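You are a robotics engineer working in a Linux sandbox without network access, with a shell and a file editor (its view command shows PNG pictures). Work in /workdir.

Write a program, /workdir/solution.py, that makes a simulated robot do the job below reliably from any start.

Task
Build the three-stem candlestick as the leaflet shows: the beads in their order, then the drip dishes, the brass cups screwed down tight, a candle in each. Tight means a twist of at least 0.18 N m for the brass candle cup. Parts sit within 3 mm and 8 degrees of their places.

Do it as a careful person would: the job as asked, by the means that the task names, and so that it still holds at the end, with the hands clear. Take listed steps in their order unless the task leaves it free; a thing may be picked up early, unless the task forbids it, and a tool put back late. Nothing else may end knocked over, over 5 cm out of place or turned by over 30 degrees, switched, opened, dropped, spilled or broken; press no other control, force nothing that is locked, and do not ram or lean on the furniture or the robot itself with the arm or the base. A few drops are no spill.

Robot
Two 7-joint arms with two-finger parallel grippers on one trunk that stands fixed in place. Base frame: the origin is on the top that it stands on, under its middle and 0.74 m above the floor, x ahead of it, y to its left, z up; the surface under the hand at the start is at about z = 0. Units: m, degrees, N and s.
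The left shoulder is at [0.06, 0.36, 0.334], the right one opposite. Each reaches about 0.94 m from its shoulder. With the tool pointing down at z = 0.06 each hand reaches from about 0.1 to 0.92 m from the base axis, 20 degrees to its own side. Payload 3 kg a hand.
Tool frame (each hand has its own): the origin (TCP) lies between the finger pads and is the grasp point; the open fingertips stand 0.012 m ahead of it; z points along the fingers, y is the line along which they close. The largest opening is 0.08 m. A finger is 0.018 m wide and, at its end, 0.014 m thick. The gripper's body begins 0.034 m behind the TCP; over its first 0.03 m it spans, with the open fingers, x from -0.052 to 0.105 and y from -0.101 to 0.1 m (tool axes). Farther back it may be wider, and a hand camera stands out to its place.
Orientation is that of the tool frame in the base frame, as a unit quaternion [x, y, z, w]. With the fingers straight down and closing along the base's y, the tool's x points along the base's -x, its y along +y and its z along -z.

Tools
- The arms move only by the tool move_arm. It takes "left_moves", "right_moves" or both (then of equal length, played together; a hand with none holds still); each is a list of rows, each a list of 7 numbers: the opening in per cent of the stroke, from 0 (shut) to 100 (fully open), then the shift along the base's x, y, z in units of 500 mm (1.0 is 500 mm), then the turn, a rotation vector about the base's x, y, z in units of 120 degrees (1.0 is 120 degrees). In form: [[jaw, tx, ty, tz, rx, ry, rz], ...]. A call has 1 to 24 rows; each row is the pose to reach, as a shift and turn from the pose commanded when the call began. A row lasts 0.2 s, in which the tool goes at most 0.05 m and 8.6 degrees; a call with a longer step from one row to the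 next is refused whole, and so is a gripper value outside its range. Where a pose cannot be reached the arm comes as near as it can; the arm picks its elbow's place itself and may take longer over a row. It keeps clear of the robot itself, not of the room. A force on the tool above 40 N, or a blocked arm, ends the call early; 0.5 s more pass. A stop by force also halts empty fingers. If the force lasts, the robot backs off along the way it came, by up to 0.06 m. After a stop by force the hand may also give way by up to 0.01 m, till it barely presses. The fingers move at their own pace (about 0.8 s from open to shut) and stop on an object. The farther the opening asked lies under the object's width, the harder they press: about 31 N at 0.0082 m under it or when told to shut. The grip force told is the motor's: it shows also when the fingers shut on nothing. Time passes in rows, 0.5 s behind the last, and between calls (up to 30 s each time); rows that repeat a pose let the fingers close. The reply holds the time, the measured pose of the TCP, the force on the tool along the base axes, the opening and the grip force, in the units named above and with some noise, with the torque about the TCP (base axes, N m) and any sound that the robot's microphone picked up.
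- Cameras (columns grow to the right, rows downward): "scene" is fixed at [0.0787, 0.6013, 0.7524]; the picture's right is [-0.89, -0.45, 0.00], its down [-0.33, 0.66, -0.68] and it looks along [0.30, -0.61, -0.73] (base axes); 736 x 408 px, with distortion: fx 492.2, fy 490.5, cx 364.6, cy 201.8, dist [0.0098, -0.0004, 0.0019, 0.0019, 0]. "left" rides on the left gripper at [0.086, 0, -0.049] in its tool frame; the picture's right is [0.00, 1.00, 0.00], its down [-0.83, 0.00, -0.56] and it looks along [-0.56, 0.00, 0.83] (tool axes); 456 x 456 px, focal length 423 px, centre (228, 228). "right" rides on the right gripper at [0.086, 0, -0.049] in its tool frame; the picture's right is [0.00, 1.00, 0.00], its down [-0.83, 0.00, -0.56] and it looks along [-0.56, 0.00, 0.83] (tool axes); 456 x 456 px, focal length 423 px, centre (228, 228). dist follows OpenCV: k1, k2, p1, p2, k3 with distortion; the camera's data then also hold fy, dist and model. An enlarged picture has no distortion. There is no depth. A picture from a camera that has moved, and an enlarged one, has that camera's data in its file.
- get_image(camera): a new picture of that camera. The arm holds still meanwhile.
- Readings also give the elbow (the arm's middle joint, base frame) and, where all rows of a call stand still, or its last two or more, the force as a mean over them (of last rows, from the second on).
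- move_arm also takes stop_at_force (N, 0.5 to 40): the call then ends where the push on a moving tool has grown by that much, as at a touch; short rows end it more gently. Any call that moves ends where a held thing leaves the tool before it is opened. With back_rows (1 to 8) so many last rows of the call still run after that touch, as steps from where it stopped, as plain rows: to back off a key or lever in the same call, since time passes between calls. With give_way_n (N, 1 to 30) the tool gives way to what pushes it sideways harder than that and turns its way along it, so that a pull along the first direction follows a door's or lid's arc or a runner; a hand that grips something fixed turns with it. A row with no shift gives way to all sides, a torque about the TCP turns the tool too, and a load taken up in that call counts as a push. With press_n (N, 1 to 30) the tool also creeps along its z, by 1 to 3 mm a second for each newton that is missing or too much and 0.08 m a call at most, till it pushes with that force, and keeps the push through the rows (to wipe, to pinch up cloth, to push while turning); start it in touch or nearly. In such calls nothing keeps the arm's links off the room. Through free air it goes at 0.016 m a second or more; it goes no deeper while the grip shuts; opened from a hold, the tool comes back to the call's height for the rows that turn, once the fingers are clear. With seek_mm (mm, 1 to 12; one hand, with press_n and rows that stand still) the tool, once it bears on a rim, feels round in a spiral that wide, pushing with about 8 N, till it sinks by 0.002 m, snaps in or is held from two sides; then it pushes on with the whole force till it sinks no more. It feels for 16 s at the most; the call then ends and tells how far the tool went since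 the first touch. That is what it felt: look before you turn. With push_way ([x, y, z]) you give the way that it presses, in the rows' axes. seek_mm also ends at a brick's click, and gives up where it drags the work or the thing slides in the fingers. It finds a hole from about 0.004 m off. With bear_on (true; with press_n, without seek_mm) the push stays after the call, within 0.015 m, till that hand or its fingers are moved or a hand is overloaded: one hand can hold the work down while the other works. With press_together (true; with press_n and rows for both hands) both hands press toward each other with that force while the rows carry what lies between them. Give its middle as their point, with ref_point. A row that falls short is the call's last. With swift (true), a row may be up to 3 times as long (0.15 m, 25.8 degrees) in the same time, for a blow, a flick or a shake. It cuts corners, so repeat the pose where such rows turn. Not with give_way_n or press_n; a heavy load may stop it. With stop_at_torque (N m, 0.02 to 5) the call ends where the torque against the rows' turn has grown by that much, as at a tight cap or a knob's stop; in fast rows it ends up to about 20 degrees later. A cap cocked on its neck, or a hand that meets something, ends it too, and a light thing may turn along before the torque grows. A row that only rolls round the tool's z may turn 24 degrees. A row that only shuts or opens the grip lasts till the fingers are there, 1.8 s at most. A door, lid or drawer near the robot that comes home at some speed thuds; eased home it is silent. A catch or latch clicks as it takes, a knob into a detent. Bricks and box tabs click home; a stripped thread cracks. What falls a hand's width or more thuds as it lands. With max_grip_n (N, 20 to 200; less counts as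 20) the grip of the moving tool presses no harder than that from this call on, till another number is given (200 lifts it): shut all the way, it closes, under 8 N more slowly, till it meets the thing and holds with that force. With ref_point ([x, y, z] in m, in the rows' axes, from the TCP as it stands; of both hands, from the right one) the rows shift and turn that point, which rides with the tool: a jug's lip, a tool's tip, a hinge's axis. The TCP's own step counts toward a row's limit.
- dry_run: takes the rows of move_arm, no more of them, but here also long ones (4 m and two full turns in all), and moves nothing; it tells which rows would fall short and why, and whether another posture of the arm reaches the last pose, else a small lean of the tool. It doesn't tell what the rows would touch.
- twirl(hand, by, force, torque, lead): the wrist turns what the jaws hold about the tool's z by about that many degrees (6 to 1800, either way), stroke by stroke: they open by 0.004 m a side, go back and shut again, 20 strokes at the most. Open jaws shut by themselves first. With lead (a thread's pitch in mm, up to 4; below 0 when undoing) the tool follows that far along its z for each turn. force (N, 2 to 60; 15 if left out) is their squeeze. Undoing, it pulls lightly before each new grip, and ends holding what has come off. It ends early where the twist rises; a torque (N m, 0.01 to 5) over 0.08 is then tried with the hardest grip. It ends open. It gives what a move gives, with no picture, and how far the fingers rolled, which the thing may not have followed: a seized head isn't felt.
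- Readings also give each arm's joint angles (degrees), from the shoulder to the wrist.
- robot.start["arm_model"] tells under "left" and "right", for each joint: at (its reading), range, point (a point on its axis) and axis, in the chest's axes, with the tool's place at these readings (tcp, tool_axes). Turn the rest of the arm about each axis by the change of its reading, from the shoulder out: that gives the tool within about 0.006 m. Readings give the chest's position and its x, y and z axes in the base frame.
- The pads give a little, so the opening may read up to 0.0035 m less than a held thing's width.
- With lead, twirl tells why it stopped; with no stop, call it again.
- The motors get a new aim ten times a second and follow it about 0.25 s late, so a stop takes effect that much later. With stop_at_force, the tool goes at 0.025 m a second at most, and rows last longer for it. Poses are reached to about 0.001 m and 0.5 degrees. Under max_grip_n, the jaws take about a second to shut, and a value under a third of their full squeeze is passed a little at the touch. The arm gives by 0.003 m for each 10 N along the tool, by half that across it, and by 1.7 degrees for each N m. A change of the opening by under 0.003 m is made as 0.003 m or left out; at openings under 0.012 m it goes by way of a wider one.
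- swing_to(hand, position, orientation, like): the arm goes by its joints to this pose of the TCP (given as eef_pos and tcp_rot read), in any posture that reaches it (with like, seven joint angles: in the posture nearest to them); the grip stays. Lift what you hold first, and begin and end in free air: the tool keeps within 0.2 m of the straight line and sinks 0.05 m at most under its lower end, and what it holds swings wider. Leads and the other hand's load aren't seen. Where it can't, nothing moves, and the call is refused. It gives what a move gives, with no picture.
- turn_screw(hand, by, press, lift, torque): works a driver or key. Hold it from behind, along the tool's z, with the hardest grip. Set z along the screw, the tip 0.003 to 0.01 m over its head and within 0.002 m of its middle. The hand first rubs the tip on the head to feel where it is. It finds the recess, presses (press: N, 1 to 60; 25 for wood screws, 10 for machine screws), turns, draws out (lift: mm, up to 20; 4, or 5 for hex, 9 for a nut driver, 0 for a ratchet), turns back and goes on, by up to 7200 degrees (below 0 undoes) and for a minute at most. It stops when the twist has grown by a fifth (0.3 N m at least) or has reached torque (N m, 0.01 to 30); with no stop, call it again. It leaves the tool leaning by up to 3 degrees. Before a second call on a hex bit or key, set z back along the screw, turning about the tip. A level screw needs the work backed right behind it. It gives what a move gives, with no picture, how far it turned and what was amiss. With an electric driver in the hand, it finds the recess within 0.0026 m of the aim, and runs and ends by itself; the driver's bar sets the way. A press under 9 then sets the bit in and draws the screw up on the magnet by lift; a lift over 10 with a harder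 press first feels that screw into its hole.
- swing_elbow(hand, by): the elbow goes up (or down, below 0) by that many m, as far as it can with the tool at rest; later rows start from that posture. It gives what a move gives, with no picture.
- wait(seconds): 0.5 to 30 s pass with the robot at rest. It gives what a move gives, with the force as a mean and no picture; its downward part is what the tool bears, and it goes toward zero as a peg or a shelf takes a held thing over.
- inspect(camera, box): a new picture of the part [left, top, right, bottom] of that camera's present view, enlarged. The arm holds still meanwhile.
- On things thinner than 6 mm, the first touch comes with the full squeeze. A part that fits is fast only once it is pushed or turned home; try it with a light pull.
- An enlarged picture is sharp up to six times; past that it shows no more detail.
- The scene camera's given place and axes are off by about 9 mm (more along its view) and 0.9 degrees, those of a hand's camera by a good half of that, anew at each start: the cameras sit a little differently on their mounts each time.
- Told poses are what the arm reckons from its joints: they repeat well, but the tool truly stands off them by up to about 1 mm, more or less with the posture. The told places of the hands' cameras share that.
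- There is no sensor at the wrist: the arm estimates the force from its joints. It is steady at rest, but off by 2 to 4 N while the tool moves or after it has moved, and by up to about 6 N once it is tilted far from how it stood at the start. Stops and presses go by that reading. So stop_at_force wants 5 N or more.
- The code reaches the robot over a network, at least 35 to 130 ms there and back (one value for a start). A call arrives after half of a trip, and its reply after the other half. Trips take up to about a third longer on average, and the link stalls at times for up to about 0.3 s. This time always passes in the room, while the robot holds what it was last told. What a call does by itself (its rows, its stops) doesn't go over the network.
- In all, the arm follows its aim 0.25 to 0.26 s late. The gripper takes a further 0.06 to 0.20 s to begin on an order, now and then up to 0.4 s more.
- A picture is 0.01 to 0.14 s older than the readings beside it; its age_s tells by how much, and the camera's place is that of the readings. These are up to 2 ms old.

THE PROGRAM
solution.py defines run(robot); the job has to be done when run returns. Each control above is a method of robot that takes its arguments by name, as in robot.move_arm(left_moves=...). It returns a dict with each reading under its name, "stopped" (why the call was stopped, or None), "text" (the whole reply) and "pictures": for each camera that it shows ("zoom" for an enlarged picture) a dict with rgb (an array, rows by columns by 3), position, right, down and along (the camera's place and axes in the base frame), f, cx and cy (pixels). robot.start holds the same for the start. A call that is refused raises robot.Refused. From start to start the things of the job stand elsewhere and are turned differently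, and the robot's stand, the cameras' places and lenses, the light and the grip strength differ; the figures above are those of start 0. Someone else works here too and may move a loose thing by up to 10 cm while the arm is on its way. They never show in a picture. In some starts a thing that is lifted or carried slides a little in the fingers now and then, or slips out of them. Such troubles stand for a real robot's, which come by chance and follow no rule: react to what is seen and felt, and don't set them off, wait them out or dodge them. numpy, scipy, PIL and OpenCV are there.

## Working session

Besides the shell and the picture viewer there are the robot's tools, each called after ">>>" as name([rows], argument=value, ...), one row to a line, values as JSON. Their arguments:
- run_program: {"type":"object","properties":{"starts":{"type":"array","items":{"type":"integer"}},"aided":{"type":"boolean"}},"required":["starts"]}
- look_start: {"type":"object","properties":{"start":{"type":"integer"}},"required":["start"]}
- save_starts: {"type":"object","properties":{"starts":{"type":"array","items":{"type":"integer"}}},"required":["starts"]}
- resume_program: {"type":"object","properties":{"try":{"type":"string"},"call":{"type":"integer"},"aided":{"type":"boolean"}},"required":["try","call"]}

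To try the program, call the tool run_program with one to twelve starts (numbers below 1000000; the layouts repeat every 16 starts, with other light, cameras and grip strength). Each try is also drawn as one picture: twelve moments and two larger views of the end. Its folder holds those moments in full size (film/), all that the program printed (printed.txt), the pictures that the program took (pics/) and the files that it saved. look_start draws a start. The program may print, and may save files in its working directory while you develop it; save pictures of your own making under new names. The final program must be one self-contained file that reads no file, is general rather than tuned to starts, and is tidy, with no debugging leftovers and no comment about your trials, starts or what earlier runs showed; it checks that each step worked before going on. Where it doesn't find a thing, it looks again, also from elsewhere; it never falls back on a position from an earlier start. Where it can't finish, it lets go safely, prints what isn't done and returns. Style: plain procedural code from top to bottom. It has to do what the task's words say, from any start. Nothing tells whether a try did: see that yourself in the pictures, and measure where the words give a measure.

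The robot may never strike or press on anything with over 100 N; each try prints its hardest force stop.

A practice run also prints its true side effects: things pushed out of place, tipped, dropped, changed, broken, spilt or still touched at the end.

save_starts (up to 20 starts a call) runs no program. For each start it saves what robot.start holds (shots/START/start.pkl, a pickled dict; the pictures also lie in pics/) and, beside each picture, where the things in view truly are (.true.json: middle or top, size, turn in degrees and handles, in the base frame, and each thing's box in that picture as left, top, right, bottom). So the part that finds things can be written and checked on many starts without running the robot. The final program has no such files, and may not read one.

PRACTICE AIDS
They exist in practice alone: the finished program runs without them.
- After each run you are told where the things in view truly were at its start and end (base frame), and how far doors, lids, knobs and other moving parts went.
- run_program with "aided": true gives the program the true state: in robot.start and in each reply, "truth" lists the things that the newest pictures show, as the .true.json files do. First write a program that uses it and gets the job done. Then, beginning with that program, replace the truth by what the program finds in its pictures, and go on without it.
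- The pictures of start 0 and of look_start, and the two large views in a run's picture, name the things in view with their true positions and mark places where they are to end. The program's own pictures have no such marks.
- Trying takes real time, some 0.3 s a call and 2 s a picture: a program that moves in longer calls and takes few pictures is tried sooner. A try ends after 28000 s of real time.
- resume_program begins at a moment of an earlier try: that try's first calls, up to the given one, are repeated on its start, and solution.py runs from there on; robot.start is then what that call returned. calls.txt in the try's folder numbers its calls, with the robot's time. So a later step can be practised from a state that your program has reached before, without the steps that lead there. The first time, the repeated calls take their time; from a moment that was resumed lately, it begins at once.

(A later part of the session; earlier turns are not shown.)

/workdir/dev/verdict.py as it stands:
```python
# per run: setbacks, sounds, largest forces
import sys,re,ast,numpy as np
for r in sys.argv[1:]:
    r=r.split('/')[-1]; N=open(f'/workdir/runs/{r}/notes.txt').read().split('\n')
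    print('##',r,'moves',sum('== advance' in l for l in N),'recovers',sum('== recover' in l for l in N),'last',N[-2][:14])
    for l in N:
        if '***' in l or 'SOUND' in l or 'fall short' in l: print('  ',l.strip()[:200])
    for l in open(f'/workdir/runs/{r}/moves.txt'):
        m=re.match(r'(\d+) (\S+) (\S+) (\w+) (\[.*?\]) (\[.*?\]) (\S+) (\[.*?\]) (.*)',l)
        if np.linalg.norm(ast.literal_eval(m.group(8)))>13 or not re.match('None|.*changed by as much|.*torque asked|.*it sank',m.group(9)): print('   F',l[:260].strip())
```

```bash
cd /workdir && ls && wc -l src/*.py && python3 dev/verdict.py runs/044_* 2>&1 | tail -80
```

```text
dev
pics
runs
shots
solution.py
src
start0
view
   25 src/a_head.py
   20 src/b_const.py
   47 src/b_kinds.py
  145 src/c_geom.py
  144 src/d_coll.py
   44 src/d_stand.py
  190 src/e_move.py
  103 src/f_view.py
  123 src/g_fit.py
  164 src/h_find.py
  215 src/i_parts.py
  264 src/j_plan.py
  265 src/k_act.py
  183 src/l_job.py
 1932 total
   [2174.4] *** CHAOS hover candle [0.3847, -0.1405, 0.2495]
   [2177.7] *** candle for stem 1: chaos
   [2208.2] *** CHAOS leg candle [0.3138, -0.2425, 0.1824]
   [2209.2] SOUND ['heard: thud']
   [2211.3] *** candle for stem 3: chaos
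   [2293.9] *** CHAOS leg candle [0.333, -0.2273, 0.194]
   [2295.1] SOUND ['heard: thud']
   [2297.2] *** candle for stem 3: chaos
   [2453.1] *** candle for stem 2: no candle part is to be found within reach
   [2687.3] *** CHAOS lift candle [0.2524, 0.1117, 0.0661]
   [2690.6] *** candle for stem 2: chaos
   [3793.2] *** not done: candle on stem 2
## 044_start57 moves 30 recovers 11 last    [2578.8]   
   [500.4] *** CHAOS leg yellow [0.484, -0.2693, 0.1065]
   [503.8] *** yellow for stem 2: chaos
   [866.9] *** CHAOS hover cup [0.3851, -0.14, 0.1893]
   [870.6] *** cup for stem 1: chaos
   [1090.3] *** CHAOS leg cup [0.3094, 0.0912, 0.143]
   [1091.3] SOUND ['heard: thud']
   [1093.5] *** cup for stem 3: chaos
   [1628.6] *** CHAOS leg candle [0.3514, -0.1814, 0.274]
   [1629.6] SOUND ['heard: thud']
   [1631.6] *** candle for stem 3: chaos
   [1724.7] *** CHAOS lift candle [0.3492, -0.1836, 0.1137]
   [1727.7] *** candle for stem 3: chaos
   [1907.5] *** CHAOS leg candle [0.2936, -0.3141, 0.1436]
   [1910.5] *** candle for stem 2: chaos
   [1973.7] *** candle for stem 2: no candle part is to be found within reach
   [2080.9] *** candle for stem 2: no candle part is to be found within reach
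   [2190.6] *** candle for stem 2: no candle part is to be found within reach
   [2300.4] *** candle for stem 2: no candle part is to be found within reach
   [2404.9] *** candle for stem 2: no candle part is to be found within reach
## 044_start60 moves 35 recovers 10 last    [2703.1]   
   [301.9] *** green for stem 1: the left arm was stopped on its way: stopped (left hand): the held thing left the tool; the commanded pose is now the measured one
   [625.3] *** CHAOS leg blue [0.4844, -0.1099, 0.0854]
   [628.7] *** blue for stem 1: chaos
   [799.2] *** CHAOS leg yellow [0.3801, -0.2495, 0.1291]
   [801.7] *** yellow for stem 2: chaos
   [1064.9] *** dish for stem 2: no dish part is to be found within reach
   [1154.9] *** dish for stem 2: stopped while lifting a part: stopped in row 5 (left hand): the held thing left the tool; the commanded pose is now the measured one
   [1437.5] *** cup for stem 1: stopped while lifting a part: stopped in row 4 (left hand): the held thing left the tool; the commanded pose is now the measured one
   [1521.6] *** CHAOS leg cup [0.4324, -0.2948, 0.1294]
   [1524.5] *** cup for stem 1: chaos
   [2013.2] *** CHAOS leg cup [0.2885, 0.1779, 0.0855]
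   [2016.1] *** cup for stem 2: chaos
   [2439.5] *** CHAOS leg candle [0.3523, -0.179, 0.2782]
   [2442.2] *** candle for stem 3: chaos
   [2575.9] *** CHAOS leg candle [0.2927, -0.1465, 0.2214]
   [2576.9] SOUND ['heard: thud']
   [2578.6] *** candle for stem 2: chaos
   F 240 301.9 swing_to left [0.4642, -0.09, 0.1662] [42.4, 21.9, 6.0, 115.0, -4.2, 43.3, -104.3] 0.0126 [0.5, -0.4, 0.4] stopped (left hand): the held thing left the tool; the commanded pose is now the measured one
   F 594 799.2 swing_to left [0.3801, -0.2495, 0.1291] [57.0, 38.3, 6.2, 93.9, -5.2, 48.0, -97.2] 0.0094 [1.4, 1.5, 2.0] stopped (left hand): the held thing left the tool; the commanded pose is now the measured one
   F 859 1154.9 move_arm left [0.1476, -0.1936, 0.0545] [70.9, 30.0, 7.3, 135.1, -10.9, -4.6, -2.0] 0.0318 [0.1, 0.2, -1.1] stopped in row 5 (left hand): the held thing left the tool; the commanded pose is now the measured one
   F 1049 1437.5 move_arm left [0.4339, -0.3373, 0.0796] [60.6, 66.5, 2.2, 50.1, -1.9, 63.3, -118.0] 0.0198 [0.3, -0.7, -0.3] stopped in row 4 (left hand): the held thing left the tool; the commanded pose is now the measured one
## 044_start62 moves 33 recovers 11 last    [2797.7]   
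   [393.4] *** CHAOS leg green [0.458, -0.1228, 0.1432]
   [394.6] SOUND ['heard: thud']
   [397.2] *** green for stem 3: chaos
   [529.4] *** CHAOS lift purple [0.4795, 0.0052, 0.0725]
   [533.6] *** purple for stem 2: chaos
   [721.8] *** CHAOS hover blue [0.3848, 0.0898, 0.183]
   [725.7] *** blue for stem 3: chaos
   [922.1] *** dish for stem 3: the dish part is not where it was
   [985.9] *** CHAOS lift dish [0.2664, -0.0099, 0.0686]
   [990.2] *** dish for stem 3: chaos
   [1222.8] *** CHAOS leg cup [0.3318, 0.1642, 0.084]
   [1226.2] *** cup for stem 1: chaos
   [1472.4] *** CHAOS lift cup [0.2367, 0.0313, 0.0552]
   [1475.8] *** cup for stem 1: chaos
   [2284.3] *** CHAOS leg candle [0.3296, -0.1742, 0.2133]
   [2285.4] SOUND ['heard: thud']
   [2287.6] *** candle for stem 3: chaos
   [2371.4] *** CHAOS leg candle [0.3396, -0.1676, 0.1683]
   [2372.4] SOUND ['heard: thud']
   [2374.6] *** candle for stem 3: chaos
   [2541.2] *** CHAOS lift candle [0.2795, -0.2758, 0.1139]
   [2544.6] *** candle for stem 2: chaos
   [2629.2] *** CHAOS leg candle [0.3421, -0.2034, 0.2672]
   [2630.2] SOUND ['heard: thud']
   [2632.4] *** candle for stem 2: chaos
```

```bash
cd /workdir && cat src/a_head.py src/b_const.py src/b_kinds.py src/c_geom.py src/d_coll.py src/d_stand.py
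```

```text
"""Build the three-stem candlestick: beads, drip dishes, screwed-on cups, candles.

The hand cameras are calibrated and the table is surveyed.  Every part is then
measured by fitting its shape to enlarged pictures, stood upright if need be,
put on its stem and checked.  Lengths are in metres; poses are 4 x 4 matrices
in the base frame.
"""
import heapq

import cv2
import numpy as np
from scipy.optimize import least_squares
from scipy.spatial.transform import Rotation

HANDS = ("left", "right")
OTHER = {"left": "right", "right": "left"}
UP = np.array([0.0, 0.0, 1.0])
MM = 0.001

world = {}  # the robot, its last readings and all that has been measured


class Setback(Exception):
    """A step did not work out; the scene has to be looked at afresh."""


FULL_OPENING = 0.08
FAR_ENOUGH = 0.03   # gaps beyond this count as free
SWING_ROOM = 0.02   # room kept while the arm swings
READY = (0, -35, 0, 135, 0, 80, 0)    # joint angles, degrees
PARKED = (0, -80, 0, 120, 0, 80, 0)
CAMERA_MOUNT = np.array([[0, -0.829, -0.5592, 0.086], [1, 0, 0, 0], [0, -0.5592, 0.829, -0.049], [0, 0, 0, 1]])

BOARD_HALF = (0.14, 0.32, 0.012)
LEAFLET_HALF_WIDTH = 0.21
STAND_HALF = (0.04, 0.118, 0.042)
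TIPS = np.array([(0, -0.09, 0.122), (0, 0, 0.14), (0, 0.09, 0.122)])  # the stems' tops, from the stand's middle
RACK_HALF = (0.021, 0.025, 0.028)  # the candles' rack, round each candle
PITCH = 0.00125     # of the stems' thread
THREAD_LENGTH = 0.005
SEATED = 0.0025     # a part is home within this of its seat
HANDLING_GRIP = 25  # N
TIGHT = 0.25        # N m, with a margin over what is asked
MOST_MOVES, MOST_SETBACKS = 24, 8  # in one step
MOST_REPEATS = 8    # of steps that have come undone


def kind(colour, outline, circles, rounding=1, either_way=False, shown_from=-100):
    """A round part: its outline (radius, height) and the circles on it that show, in mm from its middle.

    A circle is (radius, height, end it is seen from, least cosine between that end and the line of sight).
    """
    if either_way:
        top = outline[-1][1]
        circles = circles + [(6.2, top, 1, 0.25), (4.7, top - 1.5, 1, 0.6)]
        circles += [(r, -z, -end, least) for r, z, end, least in circles]
        outline = [(r, -z) for r, z in outline[::-1] if z] + outline
    outline, circles = np.array(outline) * MM, np.reshape(circles, (-1, 4)) * (MM, MM, 1, 1)
    return {"outline": outline, "circles": circles, "colour": colour, "either way": either_way,
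            "radius": outline[:, 0].max(), "height": np.ptp(outline[:, 1]), "rounding": rounding * MM,
            "shown from": shown_from * MM}


KINDS = {
    "green": kind("green", [(18, 0), (17.9, 5), (16.5, 11.5), (13.2, 17)], [(13.3, 17, 1, 0.1)], 5, True),
    "blue": kind("blue", [(20.9, 0), (20.2, 4), (18.6, 8), (15.6, 12), (10.6, 16)], [], 12, True),
    "purple": kind("purple", [(22, 0), (21.5, 4.2), (12.1, 16)], [(12.1, 16, 1, 0.1)], 12, True),
    "yellow": kind("yellow", [(15, 0), (15, 13), (13, 15)], [(13.4, 15, 1, 0.1)], 2, True),
    "orange": kind("orange", [(25, 0), (24.5, 4.6), (21, 8.6), (16, 11)], [], 8, True),
    "dish": kind("white", [(17.5, -8), (22.5, -5), (27, -0.6), (27, 8)],
                 [(27, 8, 1, 0.1), (24, 8, 1, 0.1), (4.5, -3.2, 1, 0.55), (5.5, -8, -1, 0.2)], 2),
    "cup": kind("yellow", [(13, -17), (13.4, -16), (13.4, 15.5), (12.9, 17)],
                [(11.5, 17, 1, 0.15), (12.9, 17, 1, 0.15), (5, -17, -1, 0.2), (13, -17, -1, 0.15)]),
    "candle": kind("red", [(9.8, -41), (9.8, 28), (7.8, 35), (2.5, 41)], [], 2, shown_from=-17),
    "tip": kind("yellow", [(4, -19.7), (4, -1), (3, 0)], [(3, 0, 1, 0.1)]),
}

# Typical colours as (log red/green, log blue/green).
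COLOURS = {
    "green": [(-0.24, -0.3)], "blue": [(-0.24, 0.36)], "purple": [(0.38, 0.34)], "red": [(1.1, -0.17)],
    "orange": [(0.55, -0.72), (0.8, -1.05)], "yellow": [(0.08, -0.68), (0.22, -0.95), (0.42, -1.4)],
    "plain": [(0.0, -0.03), (0.1, -0.2), (0.17, -0.32), (0.32, -0.2), (0.29, -0.47)],
}

# The leaflet's steps, as (part, stem).
JOB = [("green", 0), ("green", 2), ("purple", 1), ("blue", 0), ("blue", 2), ("yellow", 1), ("orange", 1)]
JOB += [(name, stem) for name in ("dish", "cup", "candle") for stem in (0, 2, 1)]
SUNK = {"dish": 0.010, "cup": 0.020}  # how far the next part reaches down into these
RESTING_TILTS = {"candle": (90,), "cup": (75, 90, 105), "yellow": (75, 90), "dish": (20, 40, 65, 90, 130, 155)}
GRIP_ABOVE_MIDDLE = {"dish": 0.004, "cup": 0.006, "candle": 0.016}
GRIP_LEEWAY = {"cup": 0.017, "yellow": 0.012}  # how far from their middles these straight parts can be held
RIGHTS_ITSELF = {"dish": 86, "candle": 1}  # from tilts under this, in degrees, a part drops upright

# ------------------------------------------------------------------ geometry

def unit(v):
    v = np.asarray(v, float)
    return v / np.maximum(np.linalg.norm(v, axis=-1, keepdims=True), 1e-12)


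def angle_between(a, b):
    return np.degrees(np.arccos(np.clip(np.sum(unit(a) * unit(b), -1), -1, 1)))


def bearing(direction):
    return np.degrees(np.arctan2(direction[1], direction[0]))


def pose(position=(0, 0, 0), rotation=np.eye(3)):
    T = np.eye(4)
    T[:3, :3], T[:3, 3] = rotation, position
    return T


def turn(axis, degrees):
    return Rotation.from_rotvec(unit(axis) * np.radians(degrees)).as_matrix()


def shifted(T, shift):
    T = np.array(T)
    T[..., :3, 3] += shift
    return T


def backed(T, distance):
    """The tool pose drawn back along its own fingers."""
    return shifted(T, -distance * T[..., :3, 2])


def raised(T, distance):
    return shifted(T, distance * UP)


def apply(T, points):
    return points @ np.swapaxes(T[..., :3, :3], -1, -2) + T[..., None, :3, 3]


def upright_to(axis):
    """The least rotation that takes z to the axis."""
    hinge = np.cross(UP, axis)
    return turn(hinge if np.linalg.norm(hinge) > 1e-9 else (1, 0, 0), angle_between(UP, axis))


def tool_rotation(yaw, lean=0.0):
    """Fingers down, turned by yaw; a positive lean raises the camera's side."""
    return turn(UP, yaw) @ turn((0, 1, 0), lean) @ np.diag([-1.0, 1.0, -1.0])


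def lean_of(T):
    return np.degrees(np.arctan2(T[2, 0], -T[2, 2]))


# ---------------------------------------------------------------- kinematics

def read_arm(start, hand):
    model = start["arm_model"][hand]
    chest = pose(start["chest position"], np.array(start["chest axes"]).T)
    tool = pose(model["tcp"], Rotation.from_matrix(np.array(model["tool_axes"]).T).as_matrix())
    return {"at": np.radians(model["at"]), "range": np.radians(model["range"]),
            "point": apply(chest, np.array(model["point"])),
            "axis": unit(np.array(model["axis"]) @ chest[:3, :3].T), "tool": chest @ tool}


def forward(hand, postures):
    """Tool poses, joint points and joint axes for a batch of postures."""
    arm = world["arms"][hand]
    postures = np.atleast_2d(postures)
    T = np.tile(np.eye(4), (len(postures), 1, 1))
    points, axes = [], []
    for j in range(7):
        points.append(T[:, :3, :3] @ arm["point"][j] + T[:, :3, 3])
        axes.append(T[:, :3, :3] @ arm["axis"][j])
        K = np.cross(np.eye(3), arm["axis"][j])
        by = (postures[:, j] - arm["at"][j])[:, None, None]
        T[:, :3, :3] = T[:, :3, :3] @ (np.eye(3) + np.sin(by) * K + (1 - np.cos(by)) * (K @ K))
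        T[:, :3, 3] = points[-1] - T[:, :3, :3] @ arm["point"][j]
    return T @ arm["tool"], np.stack(points, 1), np.stack(axes, 1)


def strain(hand, postures):
    """How awkward the postures are (near a limit, elbow or wrist twisted), with its gradient."""
    low, high = world["arms"][hand]["range"].T
    near_low, near_high = np.exp((low - postures) / 0.12), np.exp((postures - high) / 0.12)
    twist = np.array([0.02, 0.03, 0.15, 0.0, 0.08, 0.0, 0.0])
    cost = (near_low + near_high + twist * postures ** 2).sum(-1)
    return cost, (near_high - near_low) / 0.12 + 2 * twist * postures


def jacobian(T, points, axes):
    """How the tool shifts and turns with each joint; a radian counts as 0.3 m."""
    return np.concatenate([np.cross(axes, T[:, None, :3, 3] - points), 0.3 * axes], 2)


def clumsiness(hand, postures):
    """A cost for postures in which some small move of the tool takes a large one of the joints."""
    least = np.linalg.svd(jacobian(*forward(hand, postures)), compute_uv=False)[:, -1]
    return 7 * np.clip(1 - least / 0.055, 0, None) ** 2


def inverse(hand, poses, postures, relax=0):
    """Postures for the poses, from the given ones; the first `relax` steps also ease the strain."""
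    low, high = world["arms"][hand]["range"].T
    q = np.array(postures, float)
    for step in range(relax + 14):
        T, points, axes = forward(hand, q)
        twist = Rotation.from_matrix(poses[:, :3, :3] @ np.swapaxes(T[:, :3, :3], 1, 2)).as_rotvec()
        error = np.hstack([poses[:, :3, 3] - T[:, :3, 3], 0.3 * twist])
        J = jacobian(T, points, axes)
        ease = np.clip(-0.5 * strain(hand, q)[1], -0.15, 0.15) * (step < relax)
        wanted = error[..., None] - np.swapaxes(J, 1, 2) @ ease[..., None]
        change = ease + (J @ np.linalg.solve(np.swapaxes(J, 1, 2) @ J + 3e-4 * np.eye(6), wanted))[..., 0]
        change /= np.maximum(1, np.abs(change).max(1, keepdims=True) / 0.4)
        q = np.clip(q + change, low + 0.04, high - 0.04)
        if step >= relax and np.abs(error).max() < 0.1 * MM:
            break
    return q, np.linalg.norm(error, axis=1) < 0.5 * MM


def first_guesses(hand, poses):
    """Several starting postures for each pose: the elbow to either side, the wrist roughly rolled."""
    arm = world["arms"][hand]
    out = poses[:, :3, 3] - 0.2 * poses[:, :3, 2] - arm["point"][0]
    toward = np.radians(bearing(out.T)) * arm["axis"][0, 2]
    far = np.clip((np.hypot(out[:, 0], out[:, 1]) - 0.3) / 0.45, 0, 1)
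    guesses = []
    for elbow, wrist in ((0, 0), (0.8, 0), (-0.8, 0), (0, 1.5), (0, -1.5)):
        q = np.zeros((len(poses), 7))
        q[:, 0], q[:, 2], q[:, 4] = toward - elbow, elbow, wrist
        q[:, 1], q[:, 3], q[:, 5] = -0.1 + far, 2.7 - 1.5 * far, 0.8
        T, _, axes = forward(hand, q)
        has, wants = T[:, :3, 1], poses[:, :3, 1]
        roll = np.arctan2(np.sum(np.cross(has, wants) * axes[:, 6], 1), np.sum(has * wants, 1))
        middle = arm["range"][6].mean()
        q[:, 6] = (roll - middle + np.pi) % (2 * np.pi) - np.pi + middle
        guesses.append(q)
    return np.stack(guesses, 1)


# ---------------------------------------------------------------- collisions

def box(T, half, rounding=0.0):
    return {"pose": T, "half": np.array(half, float) - rounding, "rounding": rounding}


def cylinder(centre, axis, radius, half_length, rounding=0.0):
    return box(pose(centre, upright_to(axis)), (radius, half_length), rounding)


def capsule(a, b, radius):
    a, b = np.asarray(a, float), np.asarray(b, float)
    return cylinder((a + b) / 2, b - a, radius, np.linalg.norm(b - a) / 2 + radius, radius)


def distance_to(shape, points):
    local = np.abs((points - shape["pose"][:3, 3]) @ shape["pose"][:3, :3])
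    if len(shape["half"]) == 2:
        local = np.stack([np.hypot(local[..., 0], local[..., 1]), local[..., 2]], -1)
    over = local - shape["half"]
    outside = np.sqrt(np.sum(np.maximum(over, 0) ** 2, -1))
    return outside + np.minimum(over.max(-1), 0) - shape["rounding"]


def clearance(balls, shapes):
    """The least gap, up to FAR_ENOUGH, between each set of balls (x, y, z, radius) and the shapes."""
    centres = balls[..., :3].mean(1)
    spread = (np.linalg.norm(balls[..., :3] - centres[:, None], axis=-1) + balls[..., 3]).max(1)
    gaps = np.full(len(balls), FAR_ENOUGH)
    for shape in shapes:
        near = np.flatnonzero(distance_to(shape, centres) - spread < gaps)
        if len(near):
            gap = distance_to(shape, balls[near, :, :3]) - balls[near, :, 3]
            gaps[near] = np.minimum(gaps[near], gap.min(1))
    return gaps


def box_skin(low, high, step, margin):
    """Balls all over the faces of a box."""
    ticks = [np.linspace(a, b, int(np.ceil((b - a) / step)) + 1) for a, b in zip(low, high)]
    grid = np.stack(np.meshgrid(*ticks), -1).reshape(-1, 3)
    skin = grid[(np.isclose(grid, low) | np.isclose(grid, high)).any(1)]
    return np.column_stack([skin, np.full(len(skin), margin)])


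def gripper_balls(opening):
    """The fingers and the gripper's body, in the tool frame, as separate sets of balls."""
    finger = box_skin((-0.009, 0, -0.034), (0.009, 0.014, 0.012), 0.008, 0.001)
    finger[:, 1] += opening / 2 + np.clip(-finger[:, 2] - 0.004, 0, 0.03) * 0.45 * (finger[:, 1] > 0)
    camera = box_skin((-0.014, -0.015, -0.028), (0.014, 0.015, 0.002), 0.015, 0.004)
    camera[:, :3] = apply(CAMERA_MOUNT @ pose(rotation=turn(UP, 90)), camera[:, :3]) + (0.0, 0, -0.004)
    return [np.vstack([finger, finger * (1, -1, 1, 1)]),
            box_skin((-0.018, -0.1, -0.06), (0.018, 0.1, -0.035), 0.013, 0.005),
            np.vstack([camera, box_skin((-0.052, -0.018, -0.082), (-0.03, 0.018, -0.044), 0.013, 0.004),
                       [(x, 0, -0.1 + 0.33 * (x - 0.03), 0.012) for x in (0.04, 0.055, 0.07)]]),
            np.array([(0, y, z, 0.032) for y in np.linspace(-0.08, 0.08, 7) for z in (-0.08, -0.115)]
                     + [(0, 0, z, 0.055) for z in (-0.145, -0.18, -0.215, -0.25)])]


def part_balls(name, grip):
    """A held part in the tool frame; grip is its pose there."""
    ring = np.radians(np.arange(0, 360, 30))
    skin = np.array([(r * np.cos(a), r * np.sin(a), z) for r, z in KINDS[name]["outline"] for a in ring])
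    return np.column_stack([apply(grip, skin), np.zeros(len(skin))])


def tool_clearance(poses, ball_sets, shapes):
    gaps = np.full(len(poses), FAR_ENOUGH)
    for balls in ball_sets:
        free = np.flatnonzero(gaps > -0.002)
        radii = np.broadcast_to(balls[:, 3:], (len(free), len(balls), 1))
        placed = np.concatenate([apply(poses[free], balls[:, :3]), radii], 2)
        gaps[free] = np.minimum(gaps[free], clearance(placed, shapes))
    return gaps


def link_balls(hand, postures):
    """The arm from above the shoulder to the wrist."""
    _, point, axis = forward(hand, postures)
    along = unit(np.sum((point[:, 4] - point[:, 3]) * axis[:, 4], 1, keepdims=True) * axis[:, 4])
    balls = [(point[:, 1] + t * (point[:, 2] - point[:, 1]), 0.07) for t in (0.7, 0.9)]
    balls += [(point[:, 3] + side * axis[:, 3], 0.07) for side in (-0.05, 0.05)]
    balls += [(point[:, 4] - back * along, 0.07) for back in (0.32, 0.25)]
    balls += [(point[:, 4] - back * along + side * axis[:, 5], radius)
              for back in (0.17, 0.09, 0.0) for side, radius in ((0.0, 0.062), (0.07, 0.06))]
    return np.stack([np.column_stack([c, np.full(len(c), r)]) for c, r in balls], 1)


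def robot_shapes(hand, other_parked=False):
    """What the hand has to keep clear of on the robot itself: mast, head, both pedestals, the other arm."""
    shapes = [capsule((0.012, 0, 0.1), (-0.19, 0, 1.0), 0.04), box(pose((-0.03, 0, 0.06)), (0.11, 0.048, 0.065), 0.02),
              box(pose((-0.12, 0, 0.98)), (0.22, 0.15, 0.17))]
    for side in HANDS:
        shoulder = world["arms"][side]["point"][0]
        foot = shoulder * (1, 1, 0)
        shapes += [capsule(foot, shoulder, 0.075), capsule(foot + (-0.09, 0, 0.04), foot + (-0.02, 0, 0.04), 0.08),
                   box(pose(foot + (-0.07, 0, 0)), (0.085, 0.096, 0.025), 0.015)]
    T, point, axis = (v[0] for v in forward(OTHER[hand], np.radians(PARKED) if other_parked else posture(OTHER[hand])))
    shapes += [capsule(point[1] - 0.06 * axis[1], point[1] + 0.06 * axis[1], 0.08),
               capsule(point[1], point[2], 0.085), capsule(point[3], point[4], 0.11),
               capsule(point[4], T[:3, 3] - 0.07 * T[:3, 2], 0.13)]
    return shapes


def hand_clearance(poses, ball_sets, shapes):
    """As tool_clearance, but also minding the zones about the pedestals from which the robot bars its grippers."""
    shoulders = [arm["point"][0] for arm in world["arms"].values()]
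    zones = [capsule(shoulder * (1, 1, 0), shoulder, 0.101) for shoulder in shoulders]
    return np.minimum(tool_clearance(poses, ball_sets, shapes), tool_clearance(poses, ball_sets[:3], zones))


def part_shape(part):
    shape = KINDS[part["kind"]]
    return cylinder(part["centre"], part["axis"], shape["radius"], shape["height"] / 2, shape["rounding"])


def things(without_part=None, without_stem=None):
    """What stands and lies about on the table and the board."""
    parts = [part_shape(part) for part in world["parts"] if part is not without_part]
    return world["room"] + world["rack"] + stand_shapes(without_stem) + parts


def obstacles(hand, without_part=None):
    return robot_shapes(hand) + world["floors"] + things(without_part)


def postures_for(hand, stages, shapes):
    """For each series of poses, the easiest posture to begin it in, and its strain (infinite where none is clear)."""
    guesses = first_guesses(hand, stages[0])
    first = np.hstack([inverse(hand, np.repeat(stages[0], guesses.shape[1], 0), guesses.reshape(-1, 7), relax)[0]
                       .reshape(guesses.shape) for relax in (26, 2)])
    series, count = first.shape[:2]
    first, cost = first.reshape(-1, 7), np.zeros(series * count)
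    for poses in stages:
        alive = np.flatnonzero(np.isfinite(cost))
        if len(alive):
            q, reached = inverse(hand, poses[alive // count], first[alive])
            gaps = clearance(link_balls(hand, q), shapes)
            here = strain(hand, q)[0] + clumsiness(hand, q) + 30 * (FAR_ENOUGH - gaps)
            cost[alive] = np.maximum(cost[alive], np.where(reached & (gaps > -0.008), here, np.inf))
    best = cost.reshape(-1, count).argmin(1) + count * np.arange(series)
    return first[best], cost[best]



# ----------------------------------------------------------------- the stand

def stack_top(names):
    """The height at which the next part rests on a stack of these."""
    return STAND_HALF[2] + sum(KINDS[name]["height"] - SUNK.get(name, 0) for name in names)


def on_stem(stem, height):
    return apply(world["stand"], TIPS * (1, 1, 0))[stem] + height * UP


def seat(name, stem):
    """Where the middle of that part is to be on the stem."""
    names = [other for other, its_stem in JOB if its_stem == stem]
    return on_stem(stem, stack_top(names[:names.index(name)]) + KINDS[name]["height"] / 2)


def steps_left():
    return [(name, stem) for name, stem in JOB if name not in world["stacks"][stem]]


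def crown(stem):
    """The topmost thing of a stem: its kind, its height, and from where up it shows."""
    stack = world["stacks"][stem]
    if stack and stack[-1] in ("cup", "candle"):
        return stack[-1], seat(stack[-1], stem)[2], None
    return "tip", TIPS[stem, 2], stack_top(stack) - TIPS[stem, 2] + 0.002


def stand_base():
    return box(world["stand"], STAND_HALF)


def stand_shapes(without_stem=None):
    if world["stand"] is None:
        return []
    shapes = [stand_base()]
    for stem, stack in enumerate(world["stacks"]):
        if stem != without_stem:
            shapes.append(capsule(on_stem(stem, 0), on_stem(stem, TIPS[stem, 2] - 0.004), 0.006))
        shapes += [part_shape({"kind": name, "centre": seat(name, stem), "axis": UP}) for name in stack]
    return shapes
```

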